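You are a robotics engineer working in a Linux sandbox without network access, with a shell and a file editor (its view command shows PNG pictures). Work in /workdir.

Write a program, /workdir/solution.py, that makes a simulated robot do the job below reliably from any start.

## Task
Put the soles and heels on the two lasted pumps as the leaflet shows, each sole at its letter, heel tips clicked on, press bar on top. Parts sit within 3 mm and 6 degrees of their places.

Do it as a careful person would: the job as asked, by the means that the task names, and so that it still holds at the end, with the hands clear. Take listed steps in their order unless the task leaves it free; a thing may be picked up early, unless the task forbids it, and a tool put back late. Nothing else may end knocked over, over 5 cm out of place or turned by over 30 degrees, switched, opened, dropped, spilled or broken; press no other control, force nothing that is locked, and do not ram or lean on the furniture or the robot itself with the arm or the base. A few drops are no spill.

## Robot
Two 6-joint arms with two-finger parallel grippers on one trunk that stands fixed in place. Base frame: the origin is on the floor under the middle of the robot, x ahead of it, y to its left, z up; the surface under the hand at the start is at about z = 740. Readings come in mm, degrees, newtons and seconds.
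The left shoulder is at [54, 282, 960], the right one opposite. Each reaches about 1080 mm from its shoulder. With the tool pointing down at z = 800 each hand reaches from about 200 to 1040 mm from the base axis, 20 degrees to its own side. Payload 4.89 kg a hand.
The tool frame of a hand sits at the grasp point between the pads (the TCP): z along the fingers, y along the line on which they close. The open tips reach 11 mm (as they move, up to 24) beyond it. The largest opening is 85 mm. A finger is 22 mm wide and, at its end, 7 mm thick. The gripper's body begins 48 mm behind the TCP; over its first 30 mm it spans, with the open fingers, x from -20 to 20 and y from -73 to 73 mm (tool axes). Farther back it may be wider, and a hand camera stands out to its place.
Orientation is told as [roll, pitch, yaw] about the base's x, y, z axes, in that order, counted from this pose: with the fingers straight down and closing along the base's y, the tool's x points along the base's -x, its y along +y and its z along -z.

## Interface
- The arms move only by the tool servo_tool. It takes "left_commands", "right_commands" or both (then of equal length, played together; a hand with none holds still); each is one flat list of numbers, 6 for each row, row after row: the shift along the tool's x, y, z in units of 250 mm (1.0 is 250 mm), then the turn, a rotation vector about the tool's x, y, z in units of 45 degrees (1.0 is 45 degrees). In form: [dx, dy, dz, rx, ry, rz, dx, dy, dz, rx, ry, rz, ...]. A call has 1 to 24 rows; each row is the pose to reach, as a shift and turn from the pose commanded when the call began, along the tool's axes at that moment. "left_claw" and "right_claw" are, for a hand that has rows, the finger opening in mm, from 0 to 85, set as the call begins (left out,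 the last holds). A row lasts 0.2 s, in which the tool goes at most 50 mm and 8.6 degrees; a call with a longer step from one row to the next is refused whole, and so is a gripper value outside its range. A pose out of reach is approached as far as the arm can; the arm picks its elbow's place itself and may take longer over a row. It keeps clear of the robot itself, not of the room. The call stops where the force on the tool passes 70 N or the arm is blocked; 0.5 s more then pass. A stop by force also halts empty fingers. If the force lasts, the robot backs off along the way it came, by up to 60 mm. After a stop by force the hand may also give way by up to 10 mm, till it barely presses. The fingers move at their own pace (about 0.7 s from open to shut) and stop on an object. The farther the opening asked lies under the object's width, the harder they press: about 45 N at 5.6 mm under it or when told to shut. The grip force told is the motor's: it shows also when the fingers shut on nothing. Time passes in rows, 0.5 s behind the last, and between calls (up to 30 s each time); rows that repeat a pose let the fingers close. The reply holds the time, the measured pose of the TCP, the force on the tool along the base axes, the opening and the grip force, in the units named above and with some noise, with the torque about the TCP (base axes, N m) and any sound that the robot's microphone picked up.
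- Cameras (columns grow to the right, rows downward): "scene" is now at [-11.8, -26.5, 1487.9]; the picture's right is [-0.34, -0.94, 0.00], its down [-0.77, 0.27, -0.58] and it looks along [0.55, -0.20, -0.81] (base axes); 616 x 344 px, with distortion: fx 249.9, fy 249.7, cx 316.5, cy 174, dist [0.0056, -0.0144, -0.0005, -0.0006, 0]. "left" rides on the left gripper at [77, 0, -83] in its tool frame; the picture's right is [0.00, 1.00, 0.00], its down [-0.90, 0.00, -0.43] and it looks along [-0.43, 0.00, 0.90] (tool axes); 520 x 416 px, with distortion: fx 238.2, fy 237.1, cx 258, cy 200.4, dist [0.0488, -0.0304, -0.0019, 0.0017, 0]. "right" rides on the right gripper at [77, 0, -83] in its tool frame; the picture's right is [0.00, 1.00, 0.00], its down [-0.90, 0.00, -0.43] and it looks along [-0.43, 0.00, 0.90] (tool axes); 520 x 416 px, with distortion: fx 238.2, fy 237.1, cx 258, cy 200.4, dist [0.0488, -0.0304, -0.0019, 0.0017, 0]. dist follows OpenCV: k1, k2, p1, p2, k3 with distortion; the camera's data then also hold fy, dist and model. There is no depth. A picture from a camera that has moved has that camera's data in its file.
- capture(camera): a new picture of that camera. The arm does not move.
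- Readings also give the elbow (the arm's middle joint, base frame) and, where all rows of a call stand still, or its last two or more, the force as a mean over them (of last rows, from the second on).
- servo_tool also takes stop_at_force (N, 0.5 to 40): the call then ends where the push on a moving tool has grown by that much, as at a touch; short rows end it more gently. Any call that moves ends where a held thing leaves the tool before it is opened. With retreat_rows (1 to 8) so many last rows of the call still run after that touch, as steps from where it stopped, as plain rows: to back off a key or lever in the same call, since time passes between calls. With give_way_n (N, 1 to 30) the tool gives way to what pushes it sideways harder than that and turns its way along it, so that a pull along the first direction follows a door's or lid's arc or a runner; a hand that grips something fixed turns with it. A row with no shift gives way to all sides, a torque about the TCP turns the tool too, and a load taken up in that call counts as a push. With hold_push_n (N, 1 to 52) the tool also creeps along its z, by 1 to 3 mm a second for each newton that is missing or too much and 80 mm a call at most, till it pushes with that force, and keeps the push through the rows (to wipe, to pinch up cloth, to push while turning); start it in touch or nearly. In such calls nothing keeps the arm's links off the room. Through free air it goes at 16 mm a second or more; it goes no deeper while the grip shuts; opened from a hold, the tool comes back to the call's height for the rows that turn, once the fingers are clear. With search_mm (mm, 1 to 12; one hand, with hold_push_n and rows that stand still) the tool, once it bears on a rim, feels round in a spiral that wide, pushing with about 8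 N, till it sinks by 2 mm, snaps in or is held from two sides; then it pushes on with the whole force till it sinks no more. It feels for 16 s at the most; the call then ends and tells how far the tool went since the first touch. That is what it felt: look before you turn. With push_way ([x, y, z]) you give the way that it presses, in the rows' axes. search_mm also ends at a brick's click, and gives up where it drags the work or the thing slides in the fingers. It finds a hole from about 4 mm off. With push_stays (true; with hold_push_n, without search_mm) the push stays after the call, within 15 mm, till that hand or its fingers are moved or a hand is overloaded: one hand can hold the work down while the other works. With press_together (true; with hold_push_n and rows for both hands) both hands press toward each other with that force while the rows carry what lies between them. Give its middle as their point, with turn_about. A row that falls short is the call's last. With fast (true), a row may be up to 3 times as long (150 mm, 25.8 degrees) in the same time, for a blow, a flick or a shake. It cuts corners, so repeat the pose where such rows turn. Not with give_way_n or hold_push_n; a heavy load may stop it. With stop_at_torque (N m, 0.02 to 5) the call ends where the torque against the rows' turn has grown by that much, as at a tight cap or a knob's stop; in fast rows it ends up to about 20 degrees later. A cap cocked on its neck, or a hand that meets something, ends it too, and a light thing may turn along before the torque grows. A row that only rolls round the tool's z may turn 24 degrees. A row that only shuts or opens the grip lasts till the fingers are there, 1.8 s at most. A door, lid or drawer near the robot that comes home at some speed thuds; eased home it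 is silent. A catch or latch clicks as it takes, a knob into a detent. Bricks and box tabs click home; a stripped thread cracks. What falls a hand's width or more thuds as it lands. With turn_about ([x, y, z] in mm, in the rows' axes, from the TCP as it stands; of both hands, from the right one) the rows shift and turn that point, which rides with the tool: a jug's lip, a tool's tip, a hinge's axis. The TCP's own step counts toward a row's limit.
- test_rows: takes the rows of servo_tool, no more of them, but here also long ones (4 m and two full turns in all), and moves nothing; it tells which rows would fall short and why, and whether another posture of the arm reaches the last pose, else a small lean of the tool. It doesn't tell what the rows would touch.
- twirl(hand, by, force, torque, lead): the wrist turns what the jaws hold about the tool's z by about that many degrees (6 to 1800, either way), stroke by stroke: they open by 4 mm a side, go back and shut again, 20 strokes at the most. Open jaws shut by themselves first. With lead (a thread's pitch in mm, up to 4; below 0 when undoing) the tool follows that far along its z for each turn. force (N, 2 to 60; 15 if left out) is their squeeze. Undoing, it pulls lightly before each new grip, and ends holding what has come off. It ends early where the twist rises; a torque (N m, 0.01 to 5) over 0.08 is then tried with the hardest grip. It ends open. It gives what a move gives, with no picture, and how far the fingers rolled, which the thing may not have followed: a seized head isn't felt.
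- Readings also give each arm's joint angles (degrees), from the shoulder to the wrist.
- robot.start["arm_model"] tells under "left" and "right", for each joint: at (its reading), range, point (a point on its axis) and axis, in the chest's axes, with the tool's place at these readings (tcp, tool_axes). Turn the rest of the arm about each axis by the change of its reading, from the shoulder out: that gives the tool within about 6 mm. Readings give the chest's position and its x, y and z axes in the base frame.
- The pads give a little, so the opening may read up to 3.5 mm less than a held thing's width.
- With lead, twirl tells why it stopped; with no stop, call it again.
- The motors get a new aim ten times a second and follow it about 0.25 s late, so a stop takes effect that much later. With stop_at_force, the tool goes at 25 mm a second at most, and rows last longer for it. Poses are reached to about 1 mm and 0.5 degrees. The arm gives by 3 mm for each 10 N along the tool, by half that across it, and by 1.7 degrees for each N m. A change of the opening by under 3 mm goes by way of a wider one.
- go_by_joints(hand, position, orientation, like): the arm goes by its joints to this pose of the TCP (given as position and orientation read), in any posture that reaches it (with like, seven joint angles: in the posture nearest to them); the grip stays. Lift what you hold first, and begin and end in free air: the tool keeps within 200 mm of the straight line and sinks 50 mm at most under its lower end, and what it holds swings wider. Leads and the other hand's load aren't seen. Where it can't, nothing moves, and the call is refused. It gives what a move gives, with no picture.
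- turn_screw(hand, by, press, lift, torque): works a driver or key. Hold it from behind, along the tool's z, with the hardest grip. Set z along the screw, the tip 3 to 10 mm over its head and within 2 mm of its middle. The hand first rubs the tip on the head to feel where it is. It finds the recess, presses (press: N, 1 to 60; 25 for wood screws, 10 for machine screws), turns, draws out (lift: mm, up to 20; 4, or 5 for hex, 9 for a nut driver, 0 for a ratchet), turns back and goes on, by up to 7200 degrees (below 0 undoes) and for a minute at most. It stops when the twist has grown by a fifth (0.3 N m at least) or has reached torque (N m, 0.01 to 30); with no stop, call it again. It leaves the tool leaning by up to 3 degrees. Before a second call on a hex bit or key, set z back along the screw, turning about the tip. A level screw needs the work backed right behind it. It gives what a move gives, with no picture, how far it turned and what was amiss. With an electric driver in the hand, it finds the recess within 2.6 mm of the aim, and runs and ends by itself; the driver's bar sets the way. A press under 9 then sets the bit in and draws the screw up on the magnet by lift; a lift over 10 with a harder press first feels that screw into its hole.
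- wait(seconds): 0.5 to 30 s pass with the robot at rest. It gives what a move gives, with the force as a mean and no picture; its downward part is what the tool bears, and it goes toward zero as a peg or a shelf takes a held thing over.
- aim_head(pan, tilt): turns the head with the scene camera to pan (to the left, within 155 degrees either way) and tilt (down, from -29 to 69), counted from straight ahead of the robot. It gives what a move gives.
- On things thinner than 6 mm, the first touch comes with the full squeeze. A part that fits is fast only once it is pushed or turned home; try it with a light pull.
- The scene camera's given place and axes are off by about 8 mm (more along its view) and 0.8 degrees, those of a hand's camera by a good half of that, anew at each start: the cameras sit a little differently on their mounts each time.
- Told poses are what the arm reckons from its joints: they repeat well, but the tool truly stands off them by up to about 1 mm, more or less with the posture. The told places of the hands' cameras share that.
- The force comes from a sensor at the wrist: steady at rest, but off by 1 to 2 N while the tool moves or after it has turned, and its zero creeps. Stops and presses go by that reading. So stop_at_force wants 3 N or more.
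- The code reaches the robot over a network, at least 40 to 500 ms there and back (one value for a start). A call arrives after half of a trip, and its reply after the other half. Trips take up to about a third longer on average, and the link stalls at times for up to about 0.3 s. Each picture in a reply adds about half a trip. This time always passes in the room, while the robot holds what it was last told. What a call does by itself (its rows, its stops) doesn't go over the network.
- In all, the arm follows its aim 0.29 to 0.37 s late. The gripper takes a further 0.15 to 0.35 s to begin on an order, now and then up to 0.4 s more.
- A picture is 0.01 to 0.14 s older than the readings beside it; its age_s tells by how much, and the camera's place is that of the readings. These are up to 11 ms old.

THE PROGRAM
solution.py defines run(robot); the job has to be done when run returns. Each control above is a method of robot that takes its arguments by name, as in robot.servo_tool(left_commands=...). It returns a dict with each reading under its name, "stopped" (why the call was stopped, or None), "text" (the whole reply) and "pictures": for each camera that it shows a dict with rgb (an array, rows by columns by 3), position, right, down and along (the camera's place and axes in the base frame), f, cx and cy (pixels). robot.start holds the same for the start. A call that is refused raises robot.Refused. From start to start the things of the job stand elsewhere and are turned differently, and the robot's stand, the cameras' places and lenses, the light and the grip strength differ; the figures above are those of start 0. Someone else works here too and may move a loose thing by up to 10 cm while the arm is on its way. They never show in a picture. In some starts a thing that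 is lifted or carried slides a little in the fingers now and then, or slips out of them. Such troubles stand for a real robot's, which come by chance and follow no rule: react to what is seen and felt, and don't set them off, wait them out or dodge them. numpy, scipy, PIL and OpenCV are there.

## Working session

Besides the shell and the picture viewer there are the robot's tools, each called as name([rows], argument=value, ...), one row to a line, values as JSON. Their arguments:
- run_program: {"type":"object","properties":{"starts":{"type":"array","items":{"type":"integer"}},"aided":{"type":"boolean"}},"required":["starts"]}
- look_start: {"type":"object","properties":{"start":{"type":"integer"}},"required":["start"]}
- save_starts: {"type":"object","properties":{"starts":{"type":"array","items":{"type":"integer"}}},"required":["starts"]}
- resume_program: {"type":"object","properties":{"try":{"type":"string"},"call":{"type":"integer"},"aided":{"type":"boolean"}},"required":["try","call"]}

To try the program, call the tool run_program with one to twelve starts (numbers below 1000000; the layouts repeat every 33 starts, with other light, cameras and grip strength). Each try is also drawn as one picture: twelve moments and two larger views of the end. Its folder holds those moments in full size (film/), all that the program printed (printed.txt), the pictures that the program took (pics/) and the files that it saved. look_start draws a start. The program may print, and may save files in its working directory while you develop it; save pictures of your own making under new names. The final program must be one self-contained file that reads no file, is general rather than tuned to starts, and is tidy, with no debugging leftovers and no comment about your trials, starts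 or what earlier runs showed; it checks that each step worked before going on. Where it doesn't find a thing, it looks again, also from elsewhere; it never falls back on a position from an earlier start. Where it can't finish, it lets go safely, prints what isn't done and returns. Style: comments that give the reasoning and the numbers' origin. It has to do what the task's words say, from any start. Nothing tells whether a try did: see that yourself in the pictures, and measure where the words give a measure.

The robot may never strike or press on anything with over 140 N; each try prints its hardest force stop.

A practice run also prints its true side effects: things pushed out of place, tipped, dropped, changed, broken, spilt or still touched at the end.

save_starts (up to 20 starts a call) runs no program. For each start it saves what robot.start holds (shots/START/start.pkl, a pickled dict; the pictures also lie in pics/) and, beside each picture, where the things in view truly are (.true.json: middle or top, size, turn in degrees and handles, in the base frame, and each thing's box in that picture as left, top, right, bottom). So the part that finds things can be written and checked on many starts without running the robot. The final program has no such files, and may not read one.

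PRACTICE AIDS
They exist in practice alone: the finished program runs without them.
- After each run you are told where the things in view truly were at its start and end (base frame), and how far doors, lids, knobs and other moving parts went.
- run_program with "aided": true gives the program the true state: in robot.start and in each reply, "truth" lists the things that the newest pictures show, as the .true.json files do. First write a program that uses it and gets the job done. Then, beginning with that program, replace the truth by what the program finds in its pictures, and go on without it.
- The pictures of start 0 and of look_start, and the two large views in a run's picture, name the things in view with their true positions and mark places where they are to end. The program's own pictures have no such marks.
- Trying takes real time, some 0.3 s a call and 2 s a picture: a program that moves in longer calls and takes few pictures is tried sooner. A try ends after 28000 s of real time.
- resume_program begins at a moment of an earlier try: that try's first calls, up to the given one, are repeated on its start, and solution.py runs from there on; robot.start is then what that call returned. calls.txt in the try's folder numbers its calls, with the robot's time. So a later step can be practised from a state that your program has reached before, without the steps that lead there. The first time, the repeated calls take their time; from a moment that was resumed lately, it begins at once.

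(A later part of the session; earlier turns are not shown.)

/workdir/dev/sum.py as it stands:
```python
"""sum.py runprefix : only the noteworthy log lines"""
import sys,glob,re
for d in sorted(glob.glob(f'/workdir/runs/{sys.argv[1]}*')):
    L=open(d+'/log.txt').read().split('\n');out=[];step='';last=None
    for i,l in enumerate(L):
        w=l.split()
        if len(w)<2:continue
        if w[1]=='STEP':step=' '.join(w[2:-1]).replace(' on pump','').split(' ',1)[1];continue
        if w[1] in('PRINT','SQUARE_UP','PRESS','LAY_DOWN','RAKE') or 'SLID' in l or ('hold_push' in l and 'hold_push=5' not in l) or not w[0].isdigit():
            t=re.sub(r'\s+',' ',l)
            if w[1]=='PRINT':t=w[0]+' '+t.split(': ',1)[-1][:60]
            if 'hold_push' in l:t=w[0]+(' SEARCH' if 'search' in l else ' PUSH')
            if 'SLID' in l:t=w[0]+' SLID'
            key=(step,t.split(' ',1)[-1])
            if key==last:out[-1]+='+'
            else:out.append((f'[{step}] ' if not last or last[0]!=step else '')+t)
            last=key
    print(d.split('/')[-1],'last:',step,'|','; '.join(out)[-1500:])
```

```bash
cd /workdir && ls runs | tail -40 && wc -l src/*.py && python3 dev/sum.py 022
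```

```text
017_start53
017_start54
017_start65
019_start99
020_start100
020_start103
020_start104
020_start105
020_start107
020_start108
020_start109
020_start110
020_start112
020_start114
020_start115
020_start116
021_start117
021_start118
021_start121
021_start122
021_start123
021_start124
021_start125
021_start126
021_start127
021_start128
021_start129
021_start130
022_start133
022_start137
022_start141
022_start142
022_start143
022_start145
022_start146
022_start148
022_start149
022_start155
022_start159
022_start160
    89 src/a_base.py
    94 src/b_shapes.py
   226 src/c_work.py
   311 src/d_vision.py
   177 src/e_scan.py
   131 src/f_arm.py
   168 src/g_world.py
   120 src/h_look.py
   244 src/i_grip.py
   143 src/j_handle.py
   240 src/k_job.py
  1943 total
022_start133 last: bar | [pad L] 277 SLID; 301 SQUARE_UP; [pad R] 393 SQUARE_UP; [trim R] 548 SLID; [bar] 707 707 PRINT All parts are on.
022_start137 last: trim R | [filler R] 183 LAY_DOWN; 202 the fingers did not close on the cork filler as they should; [trim R] 462 RAKE; 462 the fingers can't get at the heel trim; 466 RAKE; 466 the fingers can't get at the heel trim; 470 RAKE; 470 the fingers can't get at the heel trim; 474 RAKE; 474 the fingers can't get at the heel trim; 478 RAKE; 478 the fingers can't get at the heel trim; 482 RAKE; 482 the fingers can't get at the heel trim; 486 RAKE; 486 the fingers can't get at the heel trim; 490 RAKE; 490 the fingers can't get at the heel trim; 494 RAKE; 494 the fingers can't get at the heel trim; 498 RAKE; 498 the fingers can't get at the heel trim; 502 RAKE; 502 the fingers can't get at the heel trim; 506 RAKE; 506 the fingers can't get at the heel trim; 506 no success with the heel trim on pump R. Not done: heel trim
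022_start141 last: bar | [shank R] 103 LAY_DOWN; [pad R] 352 SQUARE_UP; [trim R] 505 the heel trim is not where it was seen; [bar] 672 672 PRINT All parts are on.
022_start142 last: bar | [shank R] 105 the fingers did not close on the steel shank as they should; 119 LAY_DOWN++; [filler L] 214 the fingers did not close on the cork filler as they should; [outsole R] 329 the right outsole slipped out; [pad R] 440 SQUARE_UP; [block R] 536 the right hand did not get there: stopped in row 10 (right h; 565 SLID; [trim R] 620 the heel trim slipped out; [lift R] 693 the heel lift seems to have been moved; 706 the heel lift is not where it was seen; [bar] 814 814 PRINT All parts are on.
022_start143 last: bar | [outsole R] 251 the right outsole is not to be made out in the fingers; 251 LAY_DOWN; [pad R] 333 the grip pad slipped out; 357 SLID; [block L] 394 the fingers did not close on the heel block as they should; 410 the heel block is not where it was seen; [trim L] 481 the right hand did not get there: stopped in row 9 (right ha; [lift R] 600 LAY_DOWN; [bar] 715 715 PRINT All parts are on.
022_start145 last: bar | [bar] 598 598 PRINT All parts are on.
022_start146 last: bar | [shank L] 62 LAY_DOWN++; [outsole L] 278 the fingers did not close on the left outsole as they should+; [pad L] 365 SLID; [pad R] 405 SLID; [tip R] 642 SLID; [bar] 683 683 PRINT All parts are on.
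022_start148 last: outsole L | [outsole L] 211 RAKE; 211 the fingers can't get at the left outsole; 215 RAKE; 215 the fingers can't get at the left outsole; 219 RAKE; 219 the fingers can't get at the left outsole; 223 RAKE; 223 the fingers can't get at the left outsole; 227 RAKE; 227 the fingers can't get at the left outsole; 231 RAKE; 231 the fingers can't get at the left outsole; 235 RAKE; 235 the fingers can't get at the left outsole; 239 RAKE; 239 the fingers can't get at the left outsole; 243 RAKE; 243 the fingers can't get at the left outsole; 247 RAKE; 247 the fingers can't get at the left outsole; 251 RAKE; 251 the fingers can't get at the left outsole; 255 RAKE; 255 the fingers can't get at the left outsole; 255 no success with the left outsole on pump L. Not done: left o
022_start149 last: bar | [pad R] 314 the right hand did not get there: stopped in row 5 (right ha; 334 the grip pad slipped out; [block L] 393 the fingers did not close on the heel block as they should; [tip L] 598 PRESS; 603 PUSH; [bar] 658 658 PRINT All parts are on.
022_start155 last: bar | [shank R] 95 RAKE; 101 there was no room to grip the steel shank; it has been pushe; 114 LAY_DOWN; [filler R] 248 LAY_DOWN; [outsole L] 309 the right hand did not get there: stopped in row 9 (right ha; [outsole R] 357 LAY_DOWN; [pad L] 428 SQUARE_UP; [pad R] 520 SQUARE_UP; [lift L] 703 SLID; [bar] 828 828 PRINT All parts are on.
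022_start159 last: bar | [block R] 383 the heel block is not to be made out in the fingers; 383 LAY_DOWN; [tip R] 572 SLID; [bar] 613 613 PRINT All parts are on.
022_start160 last: bar | [pad L] 300 SQUARE_UP; [trim R] 513 the heel trim is not at its place; [bar] 676 676 PRINT All parts are on.
```

```bash
cd /workdir && cat src/a_base.py src/b_shapes.py src/c_work.py
```

```text
"""Fit soles and heels to two lasted pumps, in the leaflet's order.

Every part is a known rigid shape. Its pose comes from fitting that shape's edges to pictures of
the hand cameras: where it lies, again in the fingers just before it goes on, and once more when it
is on. Units are mm, degrees and newtons; a pose is a 4 x 4 matrix.
"""
import collections
import contextlib
import copy
import functools
import itertools

import cv2
import numpy as np
from scipy import ndimage
from scipy.spatial.transform import Rotation

# ------------------------------------------------------------------------------------------------
# Poses
# ------------------------------------------------------------------------------------------------

UP = np.array([0.0, 0.0, 1.0])


def unit(v):
    v = np.asarray(v, float)
    return v / np.maximum(np.linalg.norm(v, axis=-1, keepdims=True), 1e-9)


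def thinned(items, count):
    return items[np.linspace(0, len(items), min(count, len(items)), endpoint=False).astype(int)]


def shift(x, y=None, z=None):
    pose = np.eye(4)
    pose[:3, 3] = x if y is None else (x, y, z)
    return pose


def turn(vector, about=(0.0, 0.0, 0.0)):
    """The turn by a rotation vector (degrees) about a point."""
    pose = np.eye(4)
    pose[:3, :3] = cv2.Rodrigues(np.radians(np.asarray(vector, float)))[0]
    pose[:3, 3] = about - pose[:3, :3] @ about
    return pose


def flat(position, heading):
    return shift(position) @ turn([0, 0, heading])


def inverse(pose):
    out = np.eye(4)
    out[:3, :3] = pose[:3, :3].T
    out[:3, 3] = -pose[:3, 3] @ pose[:3, :3]
    return out


def apply(pose, points):
    return np.asarray(points, float) @ pose[:3, :3].T + pose[:3, 3]


def apply_each(poses, points):
    return points @ np.ascontiguousarray(poses[:, :3, :3].swapaxes(1, 2)) + poses[:, None, :3, 3]


def rotation_vector(pose):
    return Rotation.from_matrix(pose[:3, :3]).as_rotvec(degrees=True)


def angle(a, b):
    return float(np.degrees(np.arccos(np.clip(unit(a) @ unit(b), -1, 1))))


def heading_of(pose):
    return float(np.degrees(np.arctan2(pose[1, 0], pose[0, 0])))


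def swing(a, b):
    """The rotation vector of the shortest turn that takes direction a to direction b."""
    return unit(np.cross(a, b)) * angle(a, b)


def gap(a, b, point=(0.0, 0.0, 0.0)):
    """How far two poses are apart: mm at a point that rides with them, and degrees."""
    return (float(np.linalg.norm(apply(a, point) - apply(b, point))),
            float(np.linalg.norm(rotation_vector(inverse(a) @ b))))


# ------------------------------------------------------------------------------------------------
# Solids. All dimensions of the work were measured in calibrated close-up pictures.
# ------------------------------------------------------------------------------------------------

def join_distances(a, b):
    """Signed distance to a solid, from the signed distances in two perpendicular directions."""
    return np.hypot(np.maximum(a, 0), np.maximum(b, 0)) + np.minimum(np.maximum(a, b), 0)


def circle(x, y, radius, corners=12):
    a = np.arange(corners) * 2 * np.pi / corners
    radius = radius / np.cos(np.pi / corners)  # the sides' middles, which get sampled, lie on it
    return np.c_[x + radius * np.cos(a), y + radius * np.sin(a)]


def rectangle(x0, x1, y0, y1):
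    return np.array([[x0, y0], [x1, y0], [x1, y1], [x0, y1]], float)


def mirrored(half):
    """A counter-clockwise outline from its left half, given from back to front."""
    half = np.array(half, float)
    return np.vstack([half * [1, -1], half[::-1]])


def level(height):
    return height if callable(height) else lambda x: np.full(np.shape(x), float(height))


class Slab:
    """An outline drawn out between two heights, which may vary along x.

    With `head`, the top has that smaller outline, so the sides lean in.
    """

    def __init__(self, outline, bottom, top, head=None):
        self.outline, self.bottom, self.top = outline, level(bottom), level(top)
        self.head = outline if head is None else head
        x = np.linspace(outline[:, 0].min(), outline[:, 0].max(), 30)
        self.low = np.r_[outline.min(0), self.bottom(x).min()]
        self.high = np.r_[outline.max(0), self.top(x).max()]
        self.corner = self.low[:2] - 12
        size = np.ceil((self.high[:2] + 12 - self.corner) * 2).astype(int)  # half-mm cells
        inside = np.zeros(size[::-1], np.uint8)
        cv2.fillPoly(inside, [np.int32((outline - self.corner) * 32)], 1, shift=4)
        self.field = (cv2.distanceTransform(1 - inside, cv2.DIST_L2, 5)
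                      - cv2.distanceTransform(inside, cv2.DIST_L2, 5) + inside) / 2

    def across(self, p):
        """Signed distance from the outline, as seen from above."""
        cell = (p[..., :2] - self.corner) * 2
        kept = np.clip(cell, 0, np.array(self.field.shape[::-1]) - 1)
        i = (kept + 0.5).astype(int)
        near = self.field[i[..., 1], i[..., 0]]
        beyond = np.maximum(np.maximum(self.low[:2] - p[..., :2], p[..., :2] - self.high[:2]), 0)
        far = np.hypot(beyond[..., 0], beyond[..., 1])
        return np.where(far > 0, np.maximum(near, far), near)

    def distance(self, p):
        x = np.clip(p[..., 0], self.low[0], self.high[0])
        return join_distances(self.across(p), np.maximum(self.bottom(x) - p[..., 2], p[..., 2] - self.top(x)))

    def edges(self, spacing=2.5, hollow=False):
        """Samples of the upper and the lower rim.

        Each has: point, tangent, normal of the flat face, normal of the side, and the way to the
        other rim. A hollow slab is a hole or a pocket: its sides and its floor face inward.
        """
        count = len(self.outline)
        lengths = np.linalg.norm(np.roll(self.outline, -1, 0) - self.outline, axis=1)
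        steps = np.where(lengths < 0.5, 0, np.maximum(1, np.round(lengths / spacing))).astype(int)
        i = np.repeat(np.arange(count), steps)
        share = np.concatenate([(np.arange(n) + 0.5) / max(n, 1) for n in steps])[:, None]

        def rim(outline, height):
            way = outline[(i + 1) % count] - outline[i]
            p = outline[i] + share * way
            slope = np.clip(height(p[:, 0] + 0.5) - height(p[:, 0] - 0.5), -0.6, 0.6)
            return (np.c_[p, height(p[:, 0])], unit(np.c_[way, slope * way[:, 0]]),
                    unit(np.c_[-slope, 0 * slope, 1 + 0 * slope]))

        upper, along, face = rim(self.head, self.top)
        lower, along_below, floor = rim(self.outline, self.bottom)
        sign = -1 if hollow else 1
        side = sign * unit(np.cross(along, upper - lower))
        return (np.stack([upper, along, face, side, lower - upper], 1),
                np.stack([lower, along_below, -sign * floor, side, upper - lower], 1))

    def face_points(self, spacing, margin):
        x, y = np.meshgrid(*(np.arange(self.low[k] + margin + 0.5, self.high[k], spacing) for k in (0, 1)))
        p = np.c_[x.ravel(), y.ravel(), self.top(x.ravel())]
        return p[self.across(p) <= -margin]


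# ------------------------------------------------------------------------------------------------
# The work. A shoe's frame lies on its heel seat midway between the two pins, x toward the toe.
# ------------------------------------------------------------------------------------------------

BENCH = 740.0
SEAT = 95.0                # heel seat over the bench
SHOE_Y = 56.0              # each shoe's pins, from the jig's middle; +y is the one lettered L
PINS, PIN_TOP = (-12.0, 12.0), 41.0
POCKET = np.array([163.2, 6.3])   # middle of the cork's and the pad's pocket on the left shoe
POST_Y, POST_TOP = 116.0, 70.0
RISE = 36.0                # forepart over the heel seat
RECESS = 3.0               # depth of the shank's groove and the cork's pocket
STEEL, LEATHER = 2.0, 3.0  # thickness of shank and outsole
FORESOLE = 2.0             # the outsole's raised forepart, with the pad's pocket in it


def arch(x):
    """Height of the shoe's bottom along its length; shank and outsole follow it."""
    t = np.clip((np.asarray(x) - 26.3) / 109.2, 0, 1)
    return RISE * t * t * (3 - 2 * t)


def heel_outline(back, front, half):
    a = np.linspace(0, np.pi / 2, 13)
    round_end = np.c_[back + 1.03 * half * (1 - np.cos(a) ** 0.87), half * np.sin(a) ** 0.87]
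    return mirrored(np.vstack([round_end, [front, half]]))


def pad_outline(play=0.0):
    return mirrored([[-23 - play, 14 + 0.5 * play], [-15 - 0.3 * play, 20.4 + play],
                     [4 + 0.3 * play, 17.4 + play], [23 + play, 8 + 0.65 * play]])


def shank_outline():
    a = np.linspace(0, np.pi / 2, 5)
    return mirrored(np.vstack([np.c_[-15.2 - 5.6 * np.cos(a), 7 * np.sin(a)],
                               np.c_[116.2 + 5.3 * np.cos(a), 7 * np.sin(a)][::-1]]))


SOLE_X = np.array([-27.5, -24, -19, -13, -5, 5, 16, 28, 42, 56, 68, 80, 90, 100, 112, 124, 134, 144,
                   156, 168, 180, 200, 218.8])
SOLE_INNER = np.array([9.4, 15.9, 20.6, 23.5, 25.8, 27.1, 26.4, 24.3, 22.4, 21.8, 19.9, 18.4, 18.3, 21.2,
                       25.7, 27.9, 29.7, 29.9, 28.1, 25.5, 20.5, 11.3, 2.8])
SOLE_OUTER = np.array([9.4, 15.9, 20.6, 23.5, 25.8, 27.1, 26.4, 24.3, 22.4, 21.6, 22.5, 23.9, 26.1, 30.8,
                       37.0, 40.6, 42.9, 43.0, 40.4, 36.3, 29.2, 15.2, 1.5])


def sole_outline(side):
    left, right = (SOLE_OUTER, SOLE_INNER)[::side]
    return np.vstack([[[-29.4, 0]], np.c_[SOLE_X, -right], np.c_[SOLE_X, left][::-1]])


def hole_rims(top, places=PINS, radius=2.83):
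    return [Slab(circle(x, 0, radius), 0, top).edges(hollow=True)[0] for x in places]


class Kind:
    """A kind of thing: its solids, the edges that show in pictures, and its colour.

    `marks` are edges within the outline, such as holes, which tell one end from the other.
    `rests` are the rolls and pitches (toe down) at which the search for it begins.
    """

    def __init__(self, name, colour, slabs, marks=(), rests=((0, 0),), spacing=2.5):
        self.name, self.colour, self.slabs = name, colour, slabs
        self.rests = [turn([0, pitch, 0]) @ turn([roll, 0, 0]) for roll, pitch in rests]
        self.guises = [self]
        body = self.body = slabs[0]
        self.rim, under = body.edges(spacing)
        self.marks = np.vstack([self.rim[:0], *marks])
        self.edges = np.vstack([self.rim, under, self.marks])
        self.centre = (body.low + body.high) / 2
        self.radius = float(np.max(body.high - body.low)) / 2
        self.face = body.face_points(max(np.sqrt(cv2.contourArea(np.float32(body.outline)) / 70), 4), 2.5)
        self.skin = np.vstack([self.rim[::2, 0], under[::2, 0]])
        self.cover = np.vstack([slab.face_points(0.65, 0) for slab in slabs] + [body.edges(0.65)[1][:, 0]])


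def on_edge(shank, side):
    """A shank on edge mirrors the bench in its faces; all that shows is its upper edge, a bright line."""
    guise = copy.copy(shank)
    guise.colour, guise.rests, guise.marks = "line", [turn([90 * side, 0, 0])], shank.marks[:0]
    upper = shank.edges[side * shank.edges[:, 0, 1] > 5]
    guise.face = (upper[:, 0] + upper[:, 4] / 2)[:len(upper) // 2]
    upper[:, 0] += 0.5 * upper[:, 2]  # blur widens so thin a line
    upper[:, 4] *= 10
    guise.rim = guise.edges = upper
    return guise


def outsole(name, side):
    body = Slab(sole_outline(side), arch, lambda x: arch(x) + LEATHER + FORESOLE * (x > 134))
    pocket = Slab(pad_outline(1.6) + POCKET * [1, side], RISE + LEATHER, RISE + LEATHER + FORESOLE)
    return Kind(name, "leather", [body], hole_rims(LEATHER) + [pocket.edges(4, hollow=True)[0]],
                ((0, 0), (0, 7), (0, 13), (30, 8), (-30, 8)), 4)


def heel_part(name, colour, foot, head, height, pierced=True):
    return Kind(name, colour, [Slab(heel_outline(*foot), 0, height, heel_outline(*head))],
                hole_rims(height) if pierced else ())


def parts_board(side):
    """The board with its rests for the outsole and the shank, and the pedestals of the thin parts."""
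    rests = [(-116, -76, -97, -65, 14), (44, 68, -105, -57, 49), (-144, -104, -2, 8, 14), (-9, -4, -11, 17, 50),
             (38, 62, -7, 13, 14), (116, 140, -7, 13, 14), (-56, -28, 69, 93, 14), (114, 140, 69, 93, 14)]
    slabs = [Slab(rectangle(x0, x1, *sorted((side * y0, side * y1))), 0, top) for x0, x1, y0, y1, top in rests]
    return Kind("parts board", "board", [Slab(rectangle(-162, 162, -122, 122), 0, 6)] + slabs,
                [slab.edges(5)[0] for slab in slabs[:4]], spacing=10)


SHANK = Kind("steel shank", "steel", [Slab(shank_outline(), arch, lambda x: arch(x) + STEEL)],
             hole_rims(STEEL), ((0, 20.5), (0, 13), (0, 0), (180, -14)))
SHANK.guises += [on_edge(SHANK, 1), on_edge(SHANK, -1)]
CORK = Kind("cork filler", "cork", [Slab(pad_outline(), 0, 3)])
PAD = Kind("grip pad", "black", [Slab(pad_outline(), 0, 5)])
SOLES = {1: outsole("left outsole", 1), -1: outsole("right outsole", -1)}
BLOCK = heel_part("heel block", "maroon", (-28.1, 27.1, 25.5), (-25.6, 24.7, 23.0), 16)
TRIM = heel_part("heel trim", "brass", (-25.2, 24.5, 22.7), (-25.2, 24.5, 22.7), 4)
LIFT = heel_part("heel lift", "pine", (-24.9, 24.4, 22.5), (-23.7, 23.1, 21.3), 12)
TIP = heel_part("heel tip", "black", (-23.6, 23.1, 21.1), (-23.2, 22.7, 20.7), 8, pierced=False)
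KNOB = Slab(circle(0, 0, 11.5, 20), 10, 35)
BAR = Kind("press bar", "yellow", [Slab(rectangle(-130, 130, -12, 12), 0, 10), KNOB],
           hole_rims(10, (-POST_Y, POST_Y), 4.6) + [KNOB.edges(3)[0]], spacing=4)
BOARDS = {side: parts_board(side) for side in (1, -1)}
PLATE = Kind("jig plate", "blue", [Slab(rectangle(-62.2, 211.3, -128, 128), -SEAT, 8 - SEAT)]
             + [Slab(circle(x, y, 8), -SEAT, 14 - SEAT) for x in (-45, 195) for y in (-112, 112)], spacing=8)

STOCK = {SHANK: 2, CORK: 2, SOLES[1]: 1, SOLES[-1]: 1, PAD: 2, BLOCK: 2, TRIM: 2, LIFT: 2, TIP: 2, BAR: 1}


class Step:
    """A part and its place in the jig's frame. `entry` is how high over it the part meets its guides."""

    def __init__(self, kind, side, height):
        self.kind, self.side = kind, side
        self.pinned = kind not in (CORK, PAD)
        self.recess = {SHANK: RECESS, CORK: RECESS, PAD: FORESOLE}.get(kind, 0)
        x, y = POCKET if kind in (CORK, PAD, BAR) else (0, 0)
        self.places = [flat([x, side * (SHOE_Y + y), height], a) for a in ((90, -90) if kind is BAR else (0,))]
        self.entry = POST_TOP - height if kind is BAR else PIN_TOP - height if self.pinned else self.recess
        self.clear = self.entry + 30
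        self.name = kind.name + {1: " on pump L", -1: " on pump R", 0: ""}[side]
        self.thing = self.goal = None  # once it has been put on


def leaflet():
    """The steps in the leaflet's order, with each part's height over the heel seat."""
    layers = [(SHANK, -RECESS), (CORK, RISE - RECESS), (None, 0), (PAD, RISE + LEATHER),
              (BLOCK, LEATHER), (TRIM, LEATHER + 16), (LIFT, LEATHER + 20), (TIP, LEATHER + 32)]
    return ([Step(kind or SOLES[side], side, height) for kind, height in layers for side in (1, -1)]
            + [Step(BAR, 0, RISE + LEATHER + 5)])


class Thing:
    def __init__(self, kind, pose, merit=1.0):
        self.kind, self.guise, self.pose, self.merit, self.fitted = kind.guises[0], kind, pose, merit, False
        self.centre = apply(pose, kind.centre)
        corners = apply(pose, [c for slab in kind.slabs for c in itertools.product(*zip(slab.low, slab.high))])
        self.low, self.high = corners.min(0), corners.max(0)

    def encloses(self, points, margin):
        return np.all((points > self.low - margin) & (points < self.high + margin), -1)

    def overlaps(self, other):
        """Whether the two can only be sightings of one and the same thing."""
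        return max(np.mean(a.distance(apply(b.pose, b.kind.face)) < (9 if a.kind is b.kind else 3))
                   for a, b in ((self, other), (other, self))) > 0.6

    def distance(self, points, reach=30):
        local = apply(inverse(self.pose), points)
        first, last = local.min(0) - reach, local.max(0) + reach
        return np.min([slab.distance(local) for slab in self.kind.slabs
                       if slab is self.kind.body or np.all(slab.low < last) and np.all(slab.high > first)], 0)


class Jig:
    """The plate with the two pumps, and the corner of the room that it is bolted into.

    Its frame lies midway between the two shoes' frames.
    """
    centre = np.array([75.0, 0.0, 0.0])

    def __init__(self):
        def last(x):
            return np.interp(x, [-29, 0, 50, 80, 110, 140, 170, 200, 219], [-55, -66, -65, -50, -28, -10, 2, 18, 30])

        self.shoes, self.rods, hollows = [], [], []
        for side in (1, -1):
            y = side * SHOE_Y
            self.shoes.append(Slab(sole_outline(side) * [1, 1.015] + [0, y], last, arch))
            hollows += [Slab(pad_outline(1.6) + POCKET * [1, side] + [0, y], RISE - RECESS, RISE),
                        Slab(rectangle(-22.7, 134.8, y - 9, y + 9), lambda x: arch(x) - RECESS, arch)]
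            self.rods += [(x, y, 2.5, PIN_TOP) for x in PINS] + [(POCKET[0], side * POST_Y, 4, POST_TOP)]
            self.rods += [(16, y, 14, -50), (156, side * 62, 10, 0)]  # the lasts' stands
        self.edges = np.vstack([rim for hollow in hollows for rim in hollow.edges(3.5, hollow=True)]
                               + [shoe.edges(8)[0] for shoe in self.shoes] + [PLATE.edges])
        self.pale = np.vstack([hollow.face_points(11, 2) for hollow in hollows])
        bottoms = np.vstack([shoe.face_points(11, 2) for shoe in self.shoes])
        self.maroon = bottoms[np.all([hollow.across(bottoms) > 2 for hollow in hollows], 0)]
        self.corner = np.array([-130.0, -200.0, -100.0])
        section = np.moveaxis(np.mgrid[0:1, 0:200, 0:125], 0, -1)[0] * 2.0 + self.corner
        self.field = np.array([np.float32(self.exact_distance(section + [2 * i, 0, 0])) for i in range(210)])

    def exact_distance(self, p):
        return np.min([shoe.distance(p) for shoe in self.shoes]
                      + [join_distances(np.hypot(p[..., 0] - x, p[..., 1] - y) - radius, p[..., 2] - top)
                         for x, y, radius, top in self.rods], 0)

    def distance(self, p):
        """Distance from the shoes, pins and posts, out of a table of 2 mm cells."""
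        cell = (p - self.corner) / 2
        kept = np.clip(cell, 0, np.array(self.field.shape) - 1)
        return (ndimage.map_coordinates(self.field, np.moveaxis(kept, -1, 0), order=1)
                + np.abs(cell - kept).max(-1) * 1.5)

    @staticmethod
    def room_distance(p):
        """Distance from the right wall, the back wall and the leaflet, which leans back on a ledge."""
        x, y, z = p[..., 0], p[..., 1], p[..., 2]
        slope = 0.893 * (252 - x) + 0.451 * (z - 35)
        front = np.maximum(slope, join_distances(250 - x, 20 - z))
        leaflet = join_distances(front, np.abs(y) - 225)
        return np.minimum(np.minimum(y + 480.5, 412.5 - x), leaflet)
```

```bash
cd /workdir && cat src/d_vision.py
```

```text
# ------------------------------------------------------------------------------------------------
# The gripper's shape, in the tool frame
# ------------------------------------------------------------------------------------------------

def finger_reach(opening):
    """How far the tips stand beyond the TCP: they swing on 57.5 mm links (checked by touch)."""
    return np.sqrt(57.5 ** 2 - (opening / 2 - 5.5) ** 2) - 32.8


def gripper_blocks(opening):
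    """Pads, finger backs, links and palm: each a half width in x and a convex outline in (y, z)."""
    y, z = opening / 2, finger_reach(opening)
    elbow = np.array([63 + 0.11 * opening, -64 - 0.33 * opening])
    half = [(11, [(y, z), (y + 7.5, z), (y + 7.5, z - 38), (y, z - 38)]),
            (9, [(y + 7, z - 7), (y + 13.5, z - 7), (y + 14, z - 38), (y + 7, z - 38)]),
            (15, [(y + 2, z - 37), (y + 32, z - 45), elbow, elbow - [22, 8]]),
            (19.5, [(y + 1, z - 39), (y + 14, z - 39), (20, -82), (6, -82)]),
            (19.5, [(0, -48), (16, -48), (43, -85), (0, -100)])]
    return [(x, np.array(outline, float) * [side, 1]) for x, outline in half for side in (1, -1)]


def block_points(half_width, outline, spacing):
    rim = np.vstack([np.linspace(a, b, int(np.ceil(np.linalg.norm(b - a) / spacing)), endpoint=False)
                     for a, b in zip(outline, np.roll(outline, -1, 0))])
    across = np.linspace(-half_width, half_width, int(np.ceil(2 * half_width / spacing)) + 1)
    return np.c_[np.repeat(across, len(rim)), np.tile(rim, (len(across), 1))]


@functools.lru_cache(64)
def finger_points(opening):
    return np.vstack([block_points(*block, 7.6) for block in gripper_blocks(opening)[:4]])


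@functools.lru_cache(64)
def body_points(opening):
    """Links, palm, the camera, and the box on the gripper's back."""
    camera = block_points(19, rectangle(-21, 21, -113, -83), 21) + [82, 0, 0]
    box = block_points(13, rectangle(-17, 17, -123, -85), 26) + [-44, 0, 0]
    return np.vstack([block_points(*block, 15) for block in gripper_blocks(opening)[4:6]]
                     + [block_points(*block, 20) for block in gripper_blocks(opening)[6:]] + [camera, box])


# ------------------------------------------------------------------------------------------------
# Pictures, and fitting a shape's edges to them
# ------------------------------------------------------------------------------------------------

# A hand camera's nominal right, down and along axes and place, in the tool frame.
MOUNT = shift(76.75, 0, -83) @ turn([0, -25.5, 0]) @ turn([0, 0, 90])
# The middle of what it sees beside the fingers, and the turns of the tool that aim this downward.
GAZE = unit([-0.25, 0, 1])
VIEWS = np.array([turn([slant * np.cos(bearing), slant * np.sin(bearing), 0]) @ turn([180, 0, 0])
                  @ turn([0, 0, roll]) @ turn(swing(GAZE, UP))
                  for slant in range(0, 51, 10) for bearing in np.radians(range(0, 360 if slant else 1, 30))
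                  for roll in range(0, 360, 30)])
# Brightness and two colour differences. Shadows change mostly the first, so colour counts for more.
OPPONENT = np.float32([[0.3, 0.55, 0.15], [1, -1, 0], [0.45, 0.45, -0.9]])
# Colours as measured against the bench's green, which takes out light and colour cast:
# log(red / green), log(blue / green), their scatter, and the range of log(brightness).
COLOURS = {"green": (0, 0, 0.05, 0.06, -2, 1), "steel": (0.19, 0.13, 0.06, 0.06, -0.45, 2),
           "black": (0.22, 0.12, 0.06, 0.07, -2, -0.6), "cork": (0.52, -0.35, 0.04, 0.05, -0.7, 0.4),
           "leather": (0.44, -0.25, 0.05, 0.05, -0.5, 2), "board": (0.4, -0.23, 0.08, 0.08, -0.9, 2),
           "maroon": (1.1, 0.37, 0.3, 0.15, -2.5, -0.3), "brass": (0.39, -0.62, 0.07, 0.17, -0.9, 2),
           "pine": (0.29, -0.08, 0.06, 0.07, -0.6, 2), "yellow": (0.42, -0.6, 0.08, 0.22, -0.7, 2)}
# Edge samples of a shape, where a picture shows them, and how much each of them tells.
Edges = collections.namedtuple("Edges", "points pixels normal outward trust clear")


def sample(image, pixels):
    return cv2.remap(image, np.float32(pixels), None, cv2.INTER_LINEAR)


class Picture:
    def __init__(self, data, hand=None):
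        self.rgb, self.hand = data["rgb"], hand
        self.lens = (data["f"], data.get("fy", data["f"]), data["cx"], data["cy"], *data.get("dist", [0] * 5)[:4])
        self.told = shift(data["position"])
        left, _, right = np.linalg.svd(np.array([data["right"], data["down"], data["along"]], float).T)
        self.told[:3, :3] = left @ right
        self.free = np.ones(self.rgb.shape[:2], np.uint8)
        if hand:
            # The camera's axes are told more finely than the tool's, but its place has an offset
            # of its own, so that is taken from the tool's reading.
            self.tool = self.told @ inverse(MOUNT)
            self.tool[:3, 3] = hand.pose[:3, 3]
            self.told = shift(-hand.offset) @ self.tool @ MOUNT
            self.opening = hand.opening
            self.mask_gripper()
            some = self.rgb[::4, ::4].reshape(-1, 3) + 2.0
            bench = (some[:, 1] > np.maximum(1.06 * some[:, 0], 1.02 * some[:, 2])) & (np.abs(some[:, 1] - 145) < 95)
            if bench.mean() > 0.05:
                hand.greens.append(np.median(some[bench], 0))
        self.opponent = self.rgb.astype(np.float32) @ OPPONENT.T

    @property
    def pose(self):
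        return shift(self.hand.offset) @ self.told @ self.hand.mount_error if self.hand else self.told

    def project(self, points, pose=None):
        pose = self.pose if pose is None else pose
        c = (points - pose[:3, 3]) @ pose[:3, :3]
        depth = np.maximum(c[..., 2], 1.0)
        x, y = c[..., 0] / depth, c[..., 1] / depth
        fx, fy, cx, cy, k1, k2, p1, p2 = self.lens
        r2 = x * x + y * y
        fade = np.minimum(1, 2.2 / (r2 + 1e-9))  # the lens model folds back beyond the corners
        radial = 1 + r2 * fade * (k1 + k2 * r2 * fade)
        return np.stack([cx + fx * (x * radial + fade * (2 * p1 * x * y + p2 * (r2 + 2 * x * x))),
                         cy + fy * (y * radial + fade * (2 * p2 * x * y + p1 * (r2 + 2 * y * y)))], -1)

    def blot(self, mask, points, margin=2):
        """Clear the picture of the points' convex hull, as far as it is before the camera, from a mask."""
        depth = (points - self.pose[:3, 3]) @ self.pose[:3, 2] - 10
        front, back = depth > 0, depth <= 0
        if not front.any():
            return
        share = (depth[front, None] / (depth[front, None] - depth[back]))[..., None]
        cuts = points[front, None] * (1 - share) + points[back] * share
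        hull = cv2.convexHull(np.int32(self.project(np.vstack([points[front], *cuts])) + 0.5))
        cv2.fillConvexPoly(mask, hull, 0)
        cv2.polylines(mask, [hull], True, 0, 2 * margin + 1)

    def mask_gripper(self):
        self.free[:] = 0
        self.free[5:-5, 5:-5] = 1
        tool = shift(self.hand.offset) @ self.told @ inverse(MOUNT)
        for block in gripper_blocks(self.opening):
            self.blot(self.free, apply(tool, block_points(*block, 40)), 4)

    def past_shoes(self, jig, jig_pose):
        """The mask of where the bench can be seen past the gripper, the shoes and the leaflet."""
        mask = self.free.copy()
        for shoe in jig.shoes:
            x = shoe.outline[:, 0]
            for low, high in ((-30, 42), (42, 90), (90, 220)):
                part = shoe.outline[(x >= low) & (x <= high)]
                under = np.maximum(shoe.bottom(part[:, 0]), shoe.top(part[:, 0]) - 45)
                self.blot(mask, apply(jig_pose, np.vstack([np.c_[part, shoe.top(part[:, 0])], np.c_[part, under]])))
        self.blot(mask, apply(jig_pose, [(x, y, z) for x, z in ((250, 22), (250, 40), (410, 22), (410, 325))
                                         for y in (-222, 222)]))
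        return mask

    def likeness(self, colour):
        """How much each pixel is of that colour, from 0 to 1."""
        if colour == "line":
            blue = np.log(cv2.GaussianBlur(np.float32(self.rgb[..., 2]), (0, 0), 0.8) + 10)
            ridge = cv2.morphologyEx(blue, cv2.MORPH_TOPHAT, cv2.getStructuringElement(cv2.MORPH_ELLIPSE, (7, 7)))
            return cv2.dilate(ridge ** 3 / (ridge ** 3 + 0.1 ** 3), np.ones((3, 3)))
        redness, blueness, red_scatter, blue_scatter, darkest, lightest = COLOURS[colour]
        bench = np.float32(np.median(self.hand.greens, 0))
        red, green, blue = np.moveaxis(np.log((cv2.GaussianBlur(self.rgb, (0, 0), 0.6) + np.float32(2)) / bench), 2, 0)
        # In glare red and green run into their limit; blue is the last to do so.
        limit = np.log(252 / bench)
        due_green = np.minimum(blue - blueness, limit[1])
        due_red = np.minimum(blue - blueness + redness, limit[0])
        off = (((red - green - due_red + due_green) / red_scatter) ** 2 + ((green - due_green) / blue_scatter) ** 2
               + ((green - np.clip(green, darkest, lightest)) / 0.1) ** 2)
        return 1 / (1 + (off / 3) ** 2)

    def shows(self, pixels, mask=None):
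        mask = self.free if mask is None else mask
        i = np.clip(pixels + 0.5, 0, np.array(mask.shape[::-1]) - 1).astype(int)
        return mask[i[..., 1], i[..., 0]] > 0

    def find_edges(self, edges, pose, reach, mask=None):
        """Look up to `reach` pixels to each side of the edge samples that ought to show."""
        camera = self.pose
        points = apply(pose, edges[:, 0])
        pixels = self.project(points, camera)
        along, outward, wall = (self.project(apply(pose, edges[:, 0] + edges[:, k]), camera) - pixels
                                for k in (1, 3, 4))
        along = unit(along)
        normal = along[:, ::-1] * [-1, 1]
        outward, wall = np.sign(np.sum(outward * normal, 1)), np.abs(np.sum(wall * normal, 1))
        eye = unit(camera[:3, 3] - points) @ pose[:3, :3]
        face, side = np.sum(eye * edges[:, 2], 1), np.sum(eye * edges[:, 3], 1)
        inner = np.sum(edges[:, 2] * edges[:, 4], 1) > 0
        seen = np.where(inner, (face > 0.2) & (side > 0), (face > 0.2) | (side > 0.1)) & self.shows(pixels, mask)
        # A side wall under 3.5 pixels high blurs into one edge, somewhere between its two rims.
        # The crease atop a higher one is faint, and must not be mistaken for the outline below it.
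        merged = (side > 0) & (wall < 3.5)
        crease = (face > 0) & (side > 0) & ~merged
        seen &= ~crease | (wall > 1.6 * reach)
        trust = np.where(merged, 0.5 / (1 + wall ** 2), np.where(crease, 0.6, 1.0))
        points, pixels, along, normal, outward, trust = (
            a[seen] for a in (edges[:, 0], pixels, along, normal, outward * ~crease, trust))
        if not len(points):
            return Edges(points, pixels, normal, outward, trust, trust)
        steps = np.arange(-reach - 3, reach + 3.1, 0.5)
        line = pixels[:, None] + steps[:, None] * normal[:, None]
        profile = sum(cv2.remap(self.opponent, np.float32(line + k * along[:, None]), None, cv2.INTER_CUBIC,
                                borderMode=cv2.BORDER_REPLICATE) for k in (-0.8, 0.8))
        slope = np.linalg.norm(ndimage.gaussian_filter1d(profile, 1.4, axis=1, order=1), axis=2)[:, 5:-5]
        before, here, after = slope[:, :-2], slope[:, 1:-1], slope[:, 2:]
        steps = steps[6:-6]
        merit = ((here > before) & (here >= after) & self.shows(line[:, 6:-6], mask)) * here / (here + 12)
        merit = merit * np.exp(-1.1 * (steps / reach) ** 2)
        best = np.arange(len(points)), merit.argmax(1)
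        before, here, after = before[best], here[best], after[best]
        offset = steps[best[1]] + np.clip(0.25 * (before - after) / np.minimum(before - 2 * here + after, -1e-6), -1, 1)
        clear = (merit[best] > 0) * here ** 2 / (here ** 2 + 3.5 ** 2)  # grain is about 1.5 levels a pixel
        return Edges(points, pixels + offset[:, None] * normal, normal, outward, trust, clear)

    def misfit(self, found, pose, camera=None):
        """By how many pixels the edge samples, in this pose, miss the edges found."""
        return np.sum((self.project(apply(pose, found.points), camera) - found.pixels) * found.normal, 1)


def nudged(pose, step, centre):
    """The pose shifted along and turned about its own axes, the turn about a point of its own."""
    return pose @ shift(step[:3]) @ turn(step[3:6], centre)


def solve(errors, guess, spread, weight, scale):
    """One robust Gauss-Newton step; the unknowns are expected within `spread` of zero."""
    error = errors(guess)
    slopes = np.array([(errors(guess + 1e-3 * e) - error) / 1e-3 for e in np.eye(len(guess))]).T
    step = np.zeros(len(guess))
    for round_ in range(5):
        width = scale * (2 if round_ == 0 else 1)
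        w = weight / (1 + ((error + slopes @ step) / width) ** 2) ** 2
        step = -np.linalg.solve(slopes.T @ (slopes * w[:, None]) + np.diag(spread ** -2.0),
                                slopes.T @ (w * error) + guess * spread ** -2.0)
    return guess + step, error + slopes @ step


def fit(kind, pose, pictures, reaches=(4, 2.5, 1.5, 1.5), spread=(10,) * 6, masks=None, pivot=None, start=(0,) * 6):
    """Refine a pose. Also gives the share of the edges in view that lie on an edge of the pictures.

    Blur makes light things look larger and dark ones smaller. So that this isn't taken for their
    distance, the outline may grow or shrink: that is the seventh unknown, in pixels.
    """
    step, share, pivot = np.r_[start, 0.0], 0.0, kind.centre if pivot is None else pivot
    cameras = [picture.pose for picture in pictures]
    for reach in reaches:
        now = nudged(pose, step, pivot)
        found = [picture.find_edges(kind.edges, now, reach, mask)
                 for picture, mask in zip(pictures, masks or [None] * len(pictures))]
        joined = Edges(*map(np.concatenate, zip(*found)))

        def errors(x):
            moved = nudged(pose, x, pivot)
            return x[6] * joined.outward + np.concatenate(
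                [picture.misfit(edges, moved, camera) for picture, edges, camera in zip(pictures, found, cameras)])

        if joined.trust.sum() < 10:
            return pose, 0.0
        step, error = solve(errors, step, np.r_[spread, 0.7], joined.trust * joined.clear, reach / 2.5)
        share = float(np.sum(joined.trust * joined.clear * (np.abs(error) < 0.8)) / joined.trust.sum())
    return nudged(pose, step, pivot), share


def support(edges, pose, pictures, masks=None):
    """The share of the edges in view that lie on an edge of the pictures."""
    on_edge = in_view = 0.0
    for picture, mask in zip(pictures, masks or [None] * len(pictures)):
        found = picture.find_edges(edges, pose, 1.5, mask)
        on_edge += np.sum(found.trust * found.clear * (np.abs(picture.misfit(found, pose)) < 0.8))
        in_view += found.trust.sum()
    return on_edge / max(in_view, 1)


def spot_jig(picture, jig, guess, reach, step):
    """Search for the maroon shoes with their pale grooves and pockets. Gives the pose and its score."""
    red, green, blue = np.moveaxis(picture.rgb + np.float32(3), 2, 0)
    maroon = cv2.GaussianBlur(np.float32((red > 1.55 * green) & (blue > 0.9 * green) & (red > 30)), (0, 0), 1)
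    layers = np.dstack([maroon, 1 - maroon, np.ones_like(maroon)]) * picture.free[..., None]
    for headings in ((-8, -4, 0, 4, 8), (-2, -1, 0, 1, 2)):
        moves = np.mgrid[-reach:reach + 0.1:step, -reach:reach + 0.1:step, 0:1].reshape(3, -1).T
        trials = []
        for heading in headings:
            pose = guess @ turn([0, 0, heading], jig.centre)
            on, off = (sample(layers, picture.project(apply(pose, p) + moves[:, None])).mean(1)
                       for p in (jig.maroon, jig.pale))
            merit = on[:, 0] / np.maximum(on[:, 2], 0.8) * off[:, 1] / np.maximum(off[:, 2], 0.8)
            trials.append((shift(moves[merit.argmax()]) @ pose, merit.max()))
        guess, score = max(trials, key=lambda trial: trial[1])
        reach, step = step, step / 4
    return guess, score


def calibrate(hand, pictures, jig, guess):
    """Find how the hand's camera sits on its mount, from views of the jig with the wrist turned.

    Gives the jig's pose as this arm reckons it, and the edges' support.
    """
    spotted = [(picture, *spot_jig(picture, jig, guess, 48, 4)) for picture in pictures]
    views = [(picture, pose) for picture, pose, score in spotted if score > 0.6]
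    if len(views) < 2:
        return guess, 0.0
    # Mount: twice the stated scatter. Jig: anywhere near, but flat on the bench.
    spread = np.array([6, 6, 6, 1, 1, 1, 20, 20, 0.7, 0.1, 0.1, 3], float)
    guess, step = views[0][1], np.zeros(12)
    for reach in (6, 5, 4, 2.5, 1.5, 1.5):
        found = []
        for picture, pose in views:
            high = jig.edges[:, 0, 2] > -50
            found += [(picture, picture.find_edges(jig.edges[high], pose, reach)),
                      (picture, picture.find_edges(jig.edges[~high], pose, reach, picture.past_shoes(jig, pose)))]

        def errors(x):
            mount, moved = shift(x[:3]) @ turn(x[3:6]), nudged(guess, x[6:], jig.centre)
            return np.concatenate([picture.misfit(edges, moved, picture.told @ mount) for picture, edges in found])

        trust, clear = np.hstack([(edges.trust, edges.clear) for _, edges in found])
        for scale in (20, 6, 2) if reach == 6 else (reach / 2.5,):
            step, error = solve(errors, step, spread, trust * clear, scale)
        hand.mount_error = shift(step[:3]) @ turn(step[3:6])
        views = [(picture, nudged(guess, step[6:], jig.centre)) for picture in pictures]
    return views[0][1], float(np.sum(trust * clear * (np.abs(error) < 0.8)) / trust.sum())
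```

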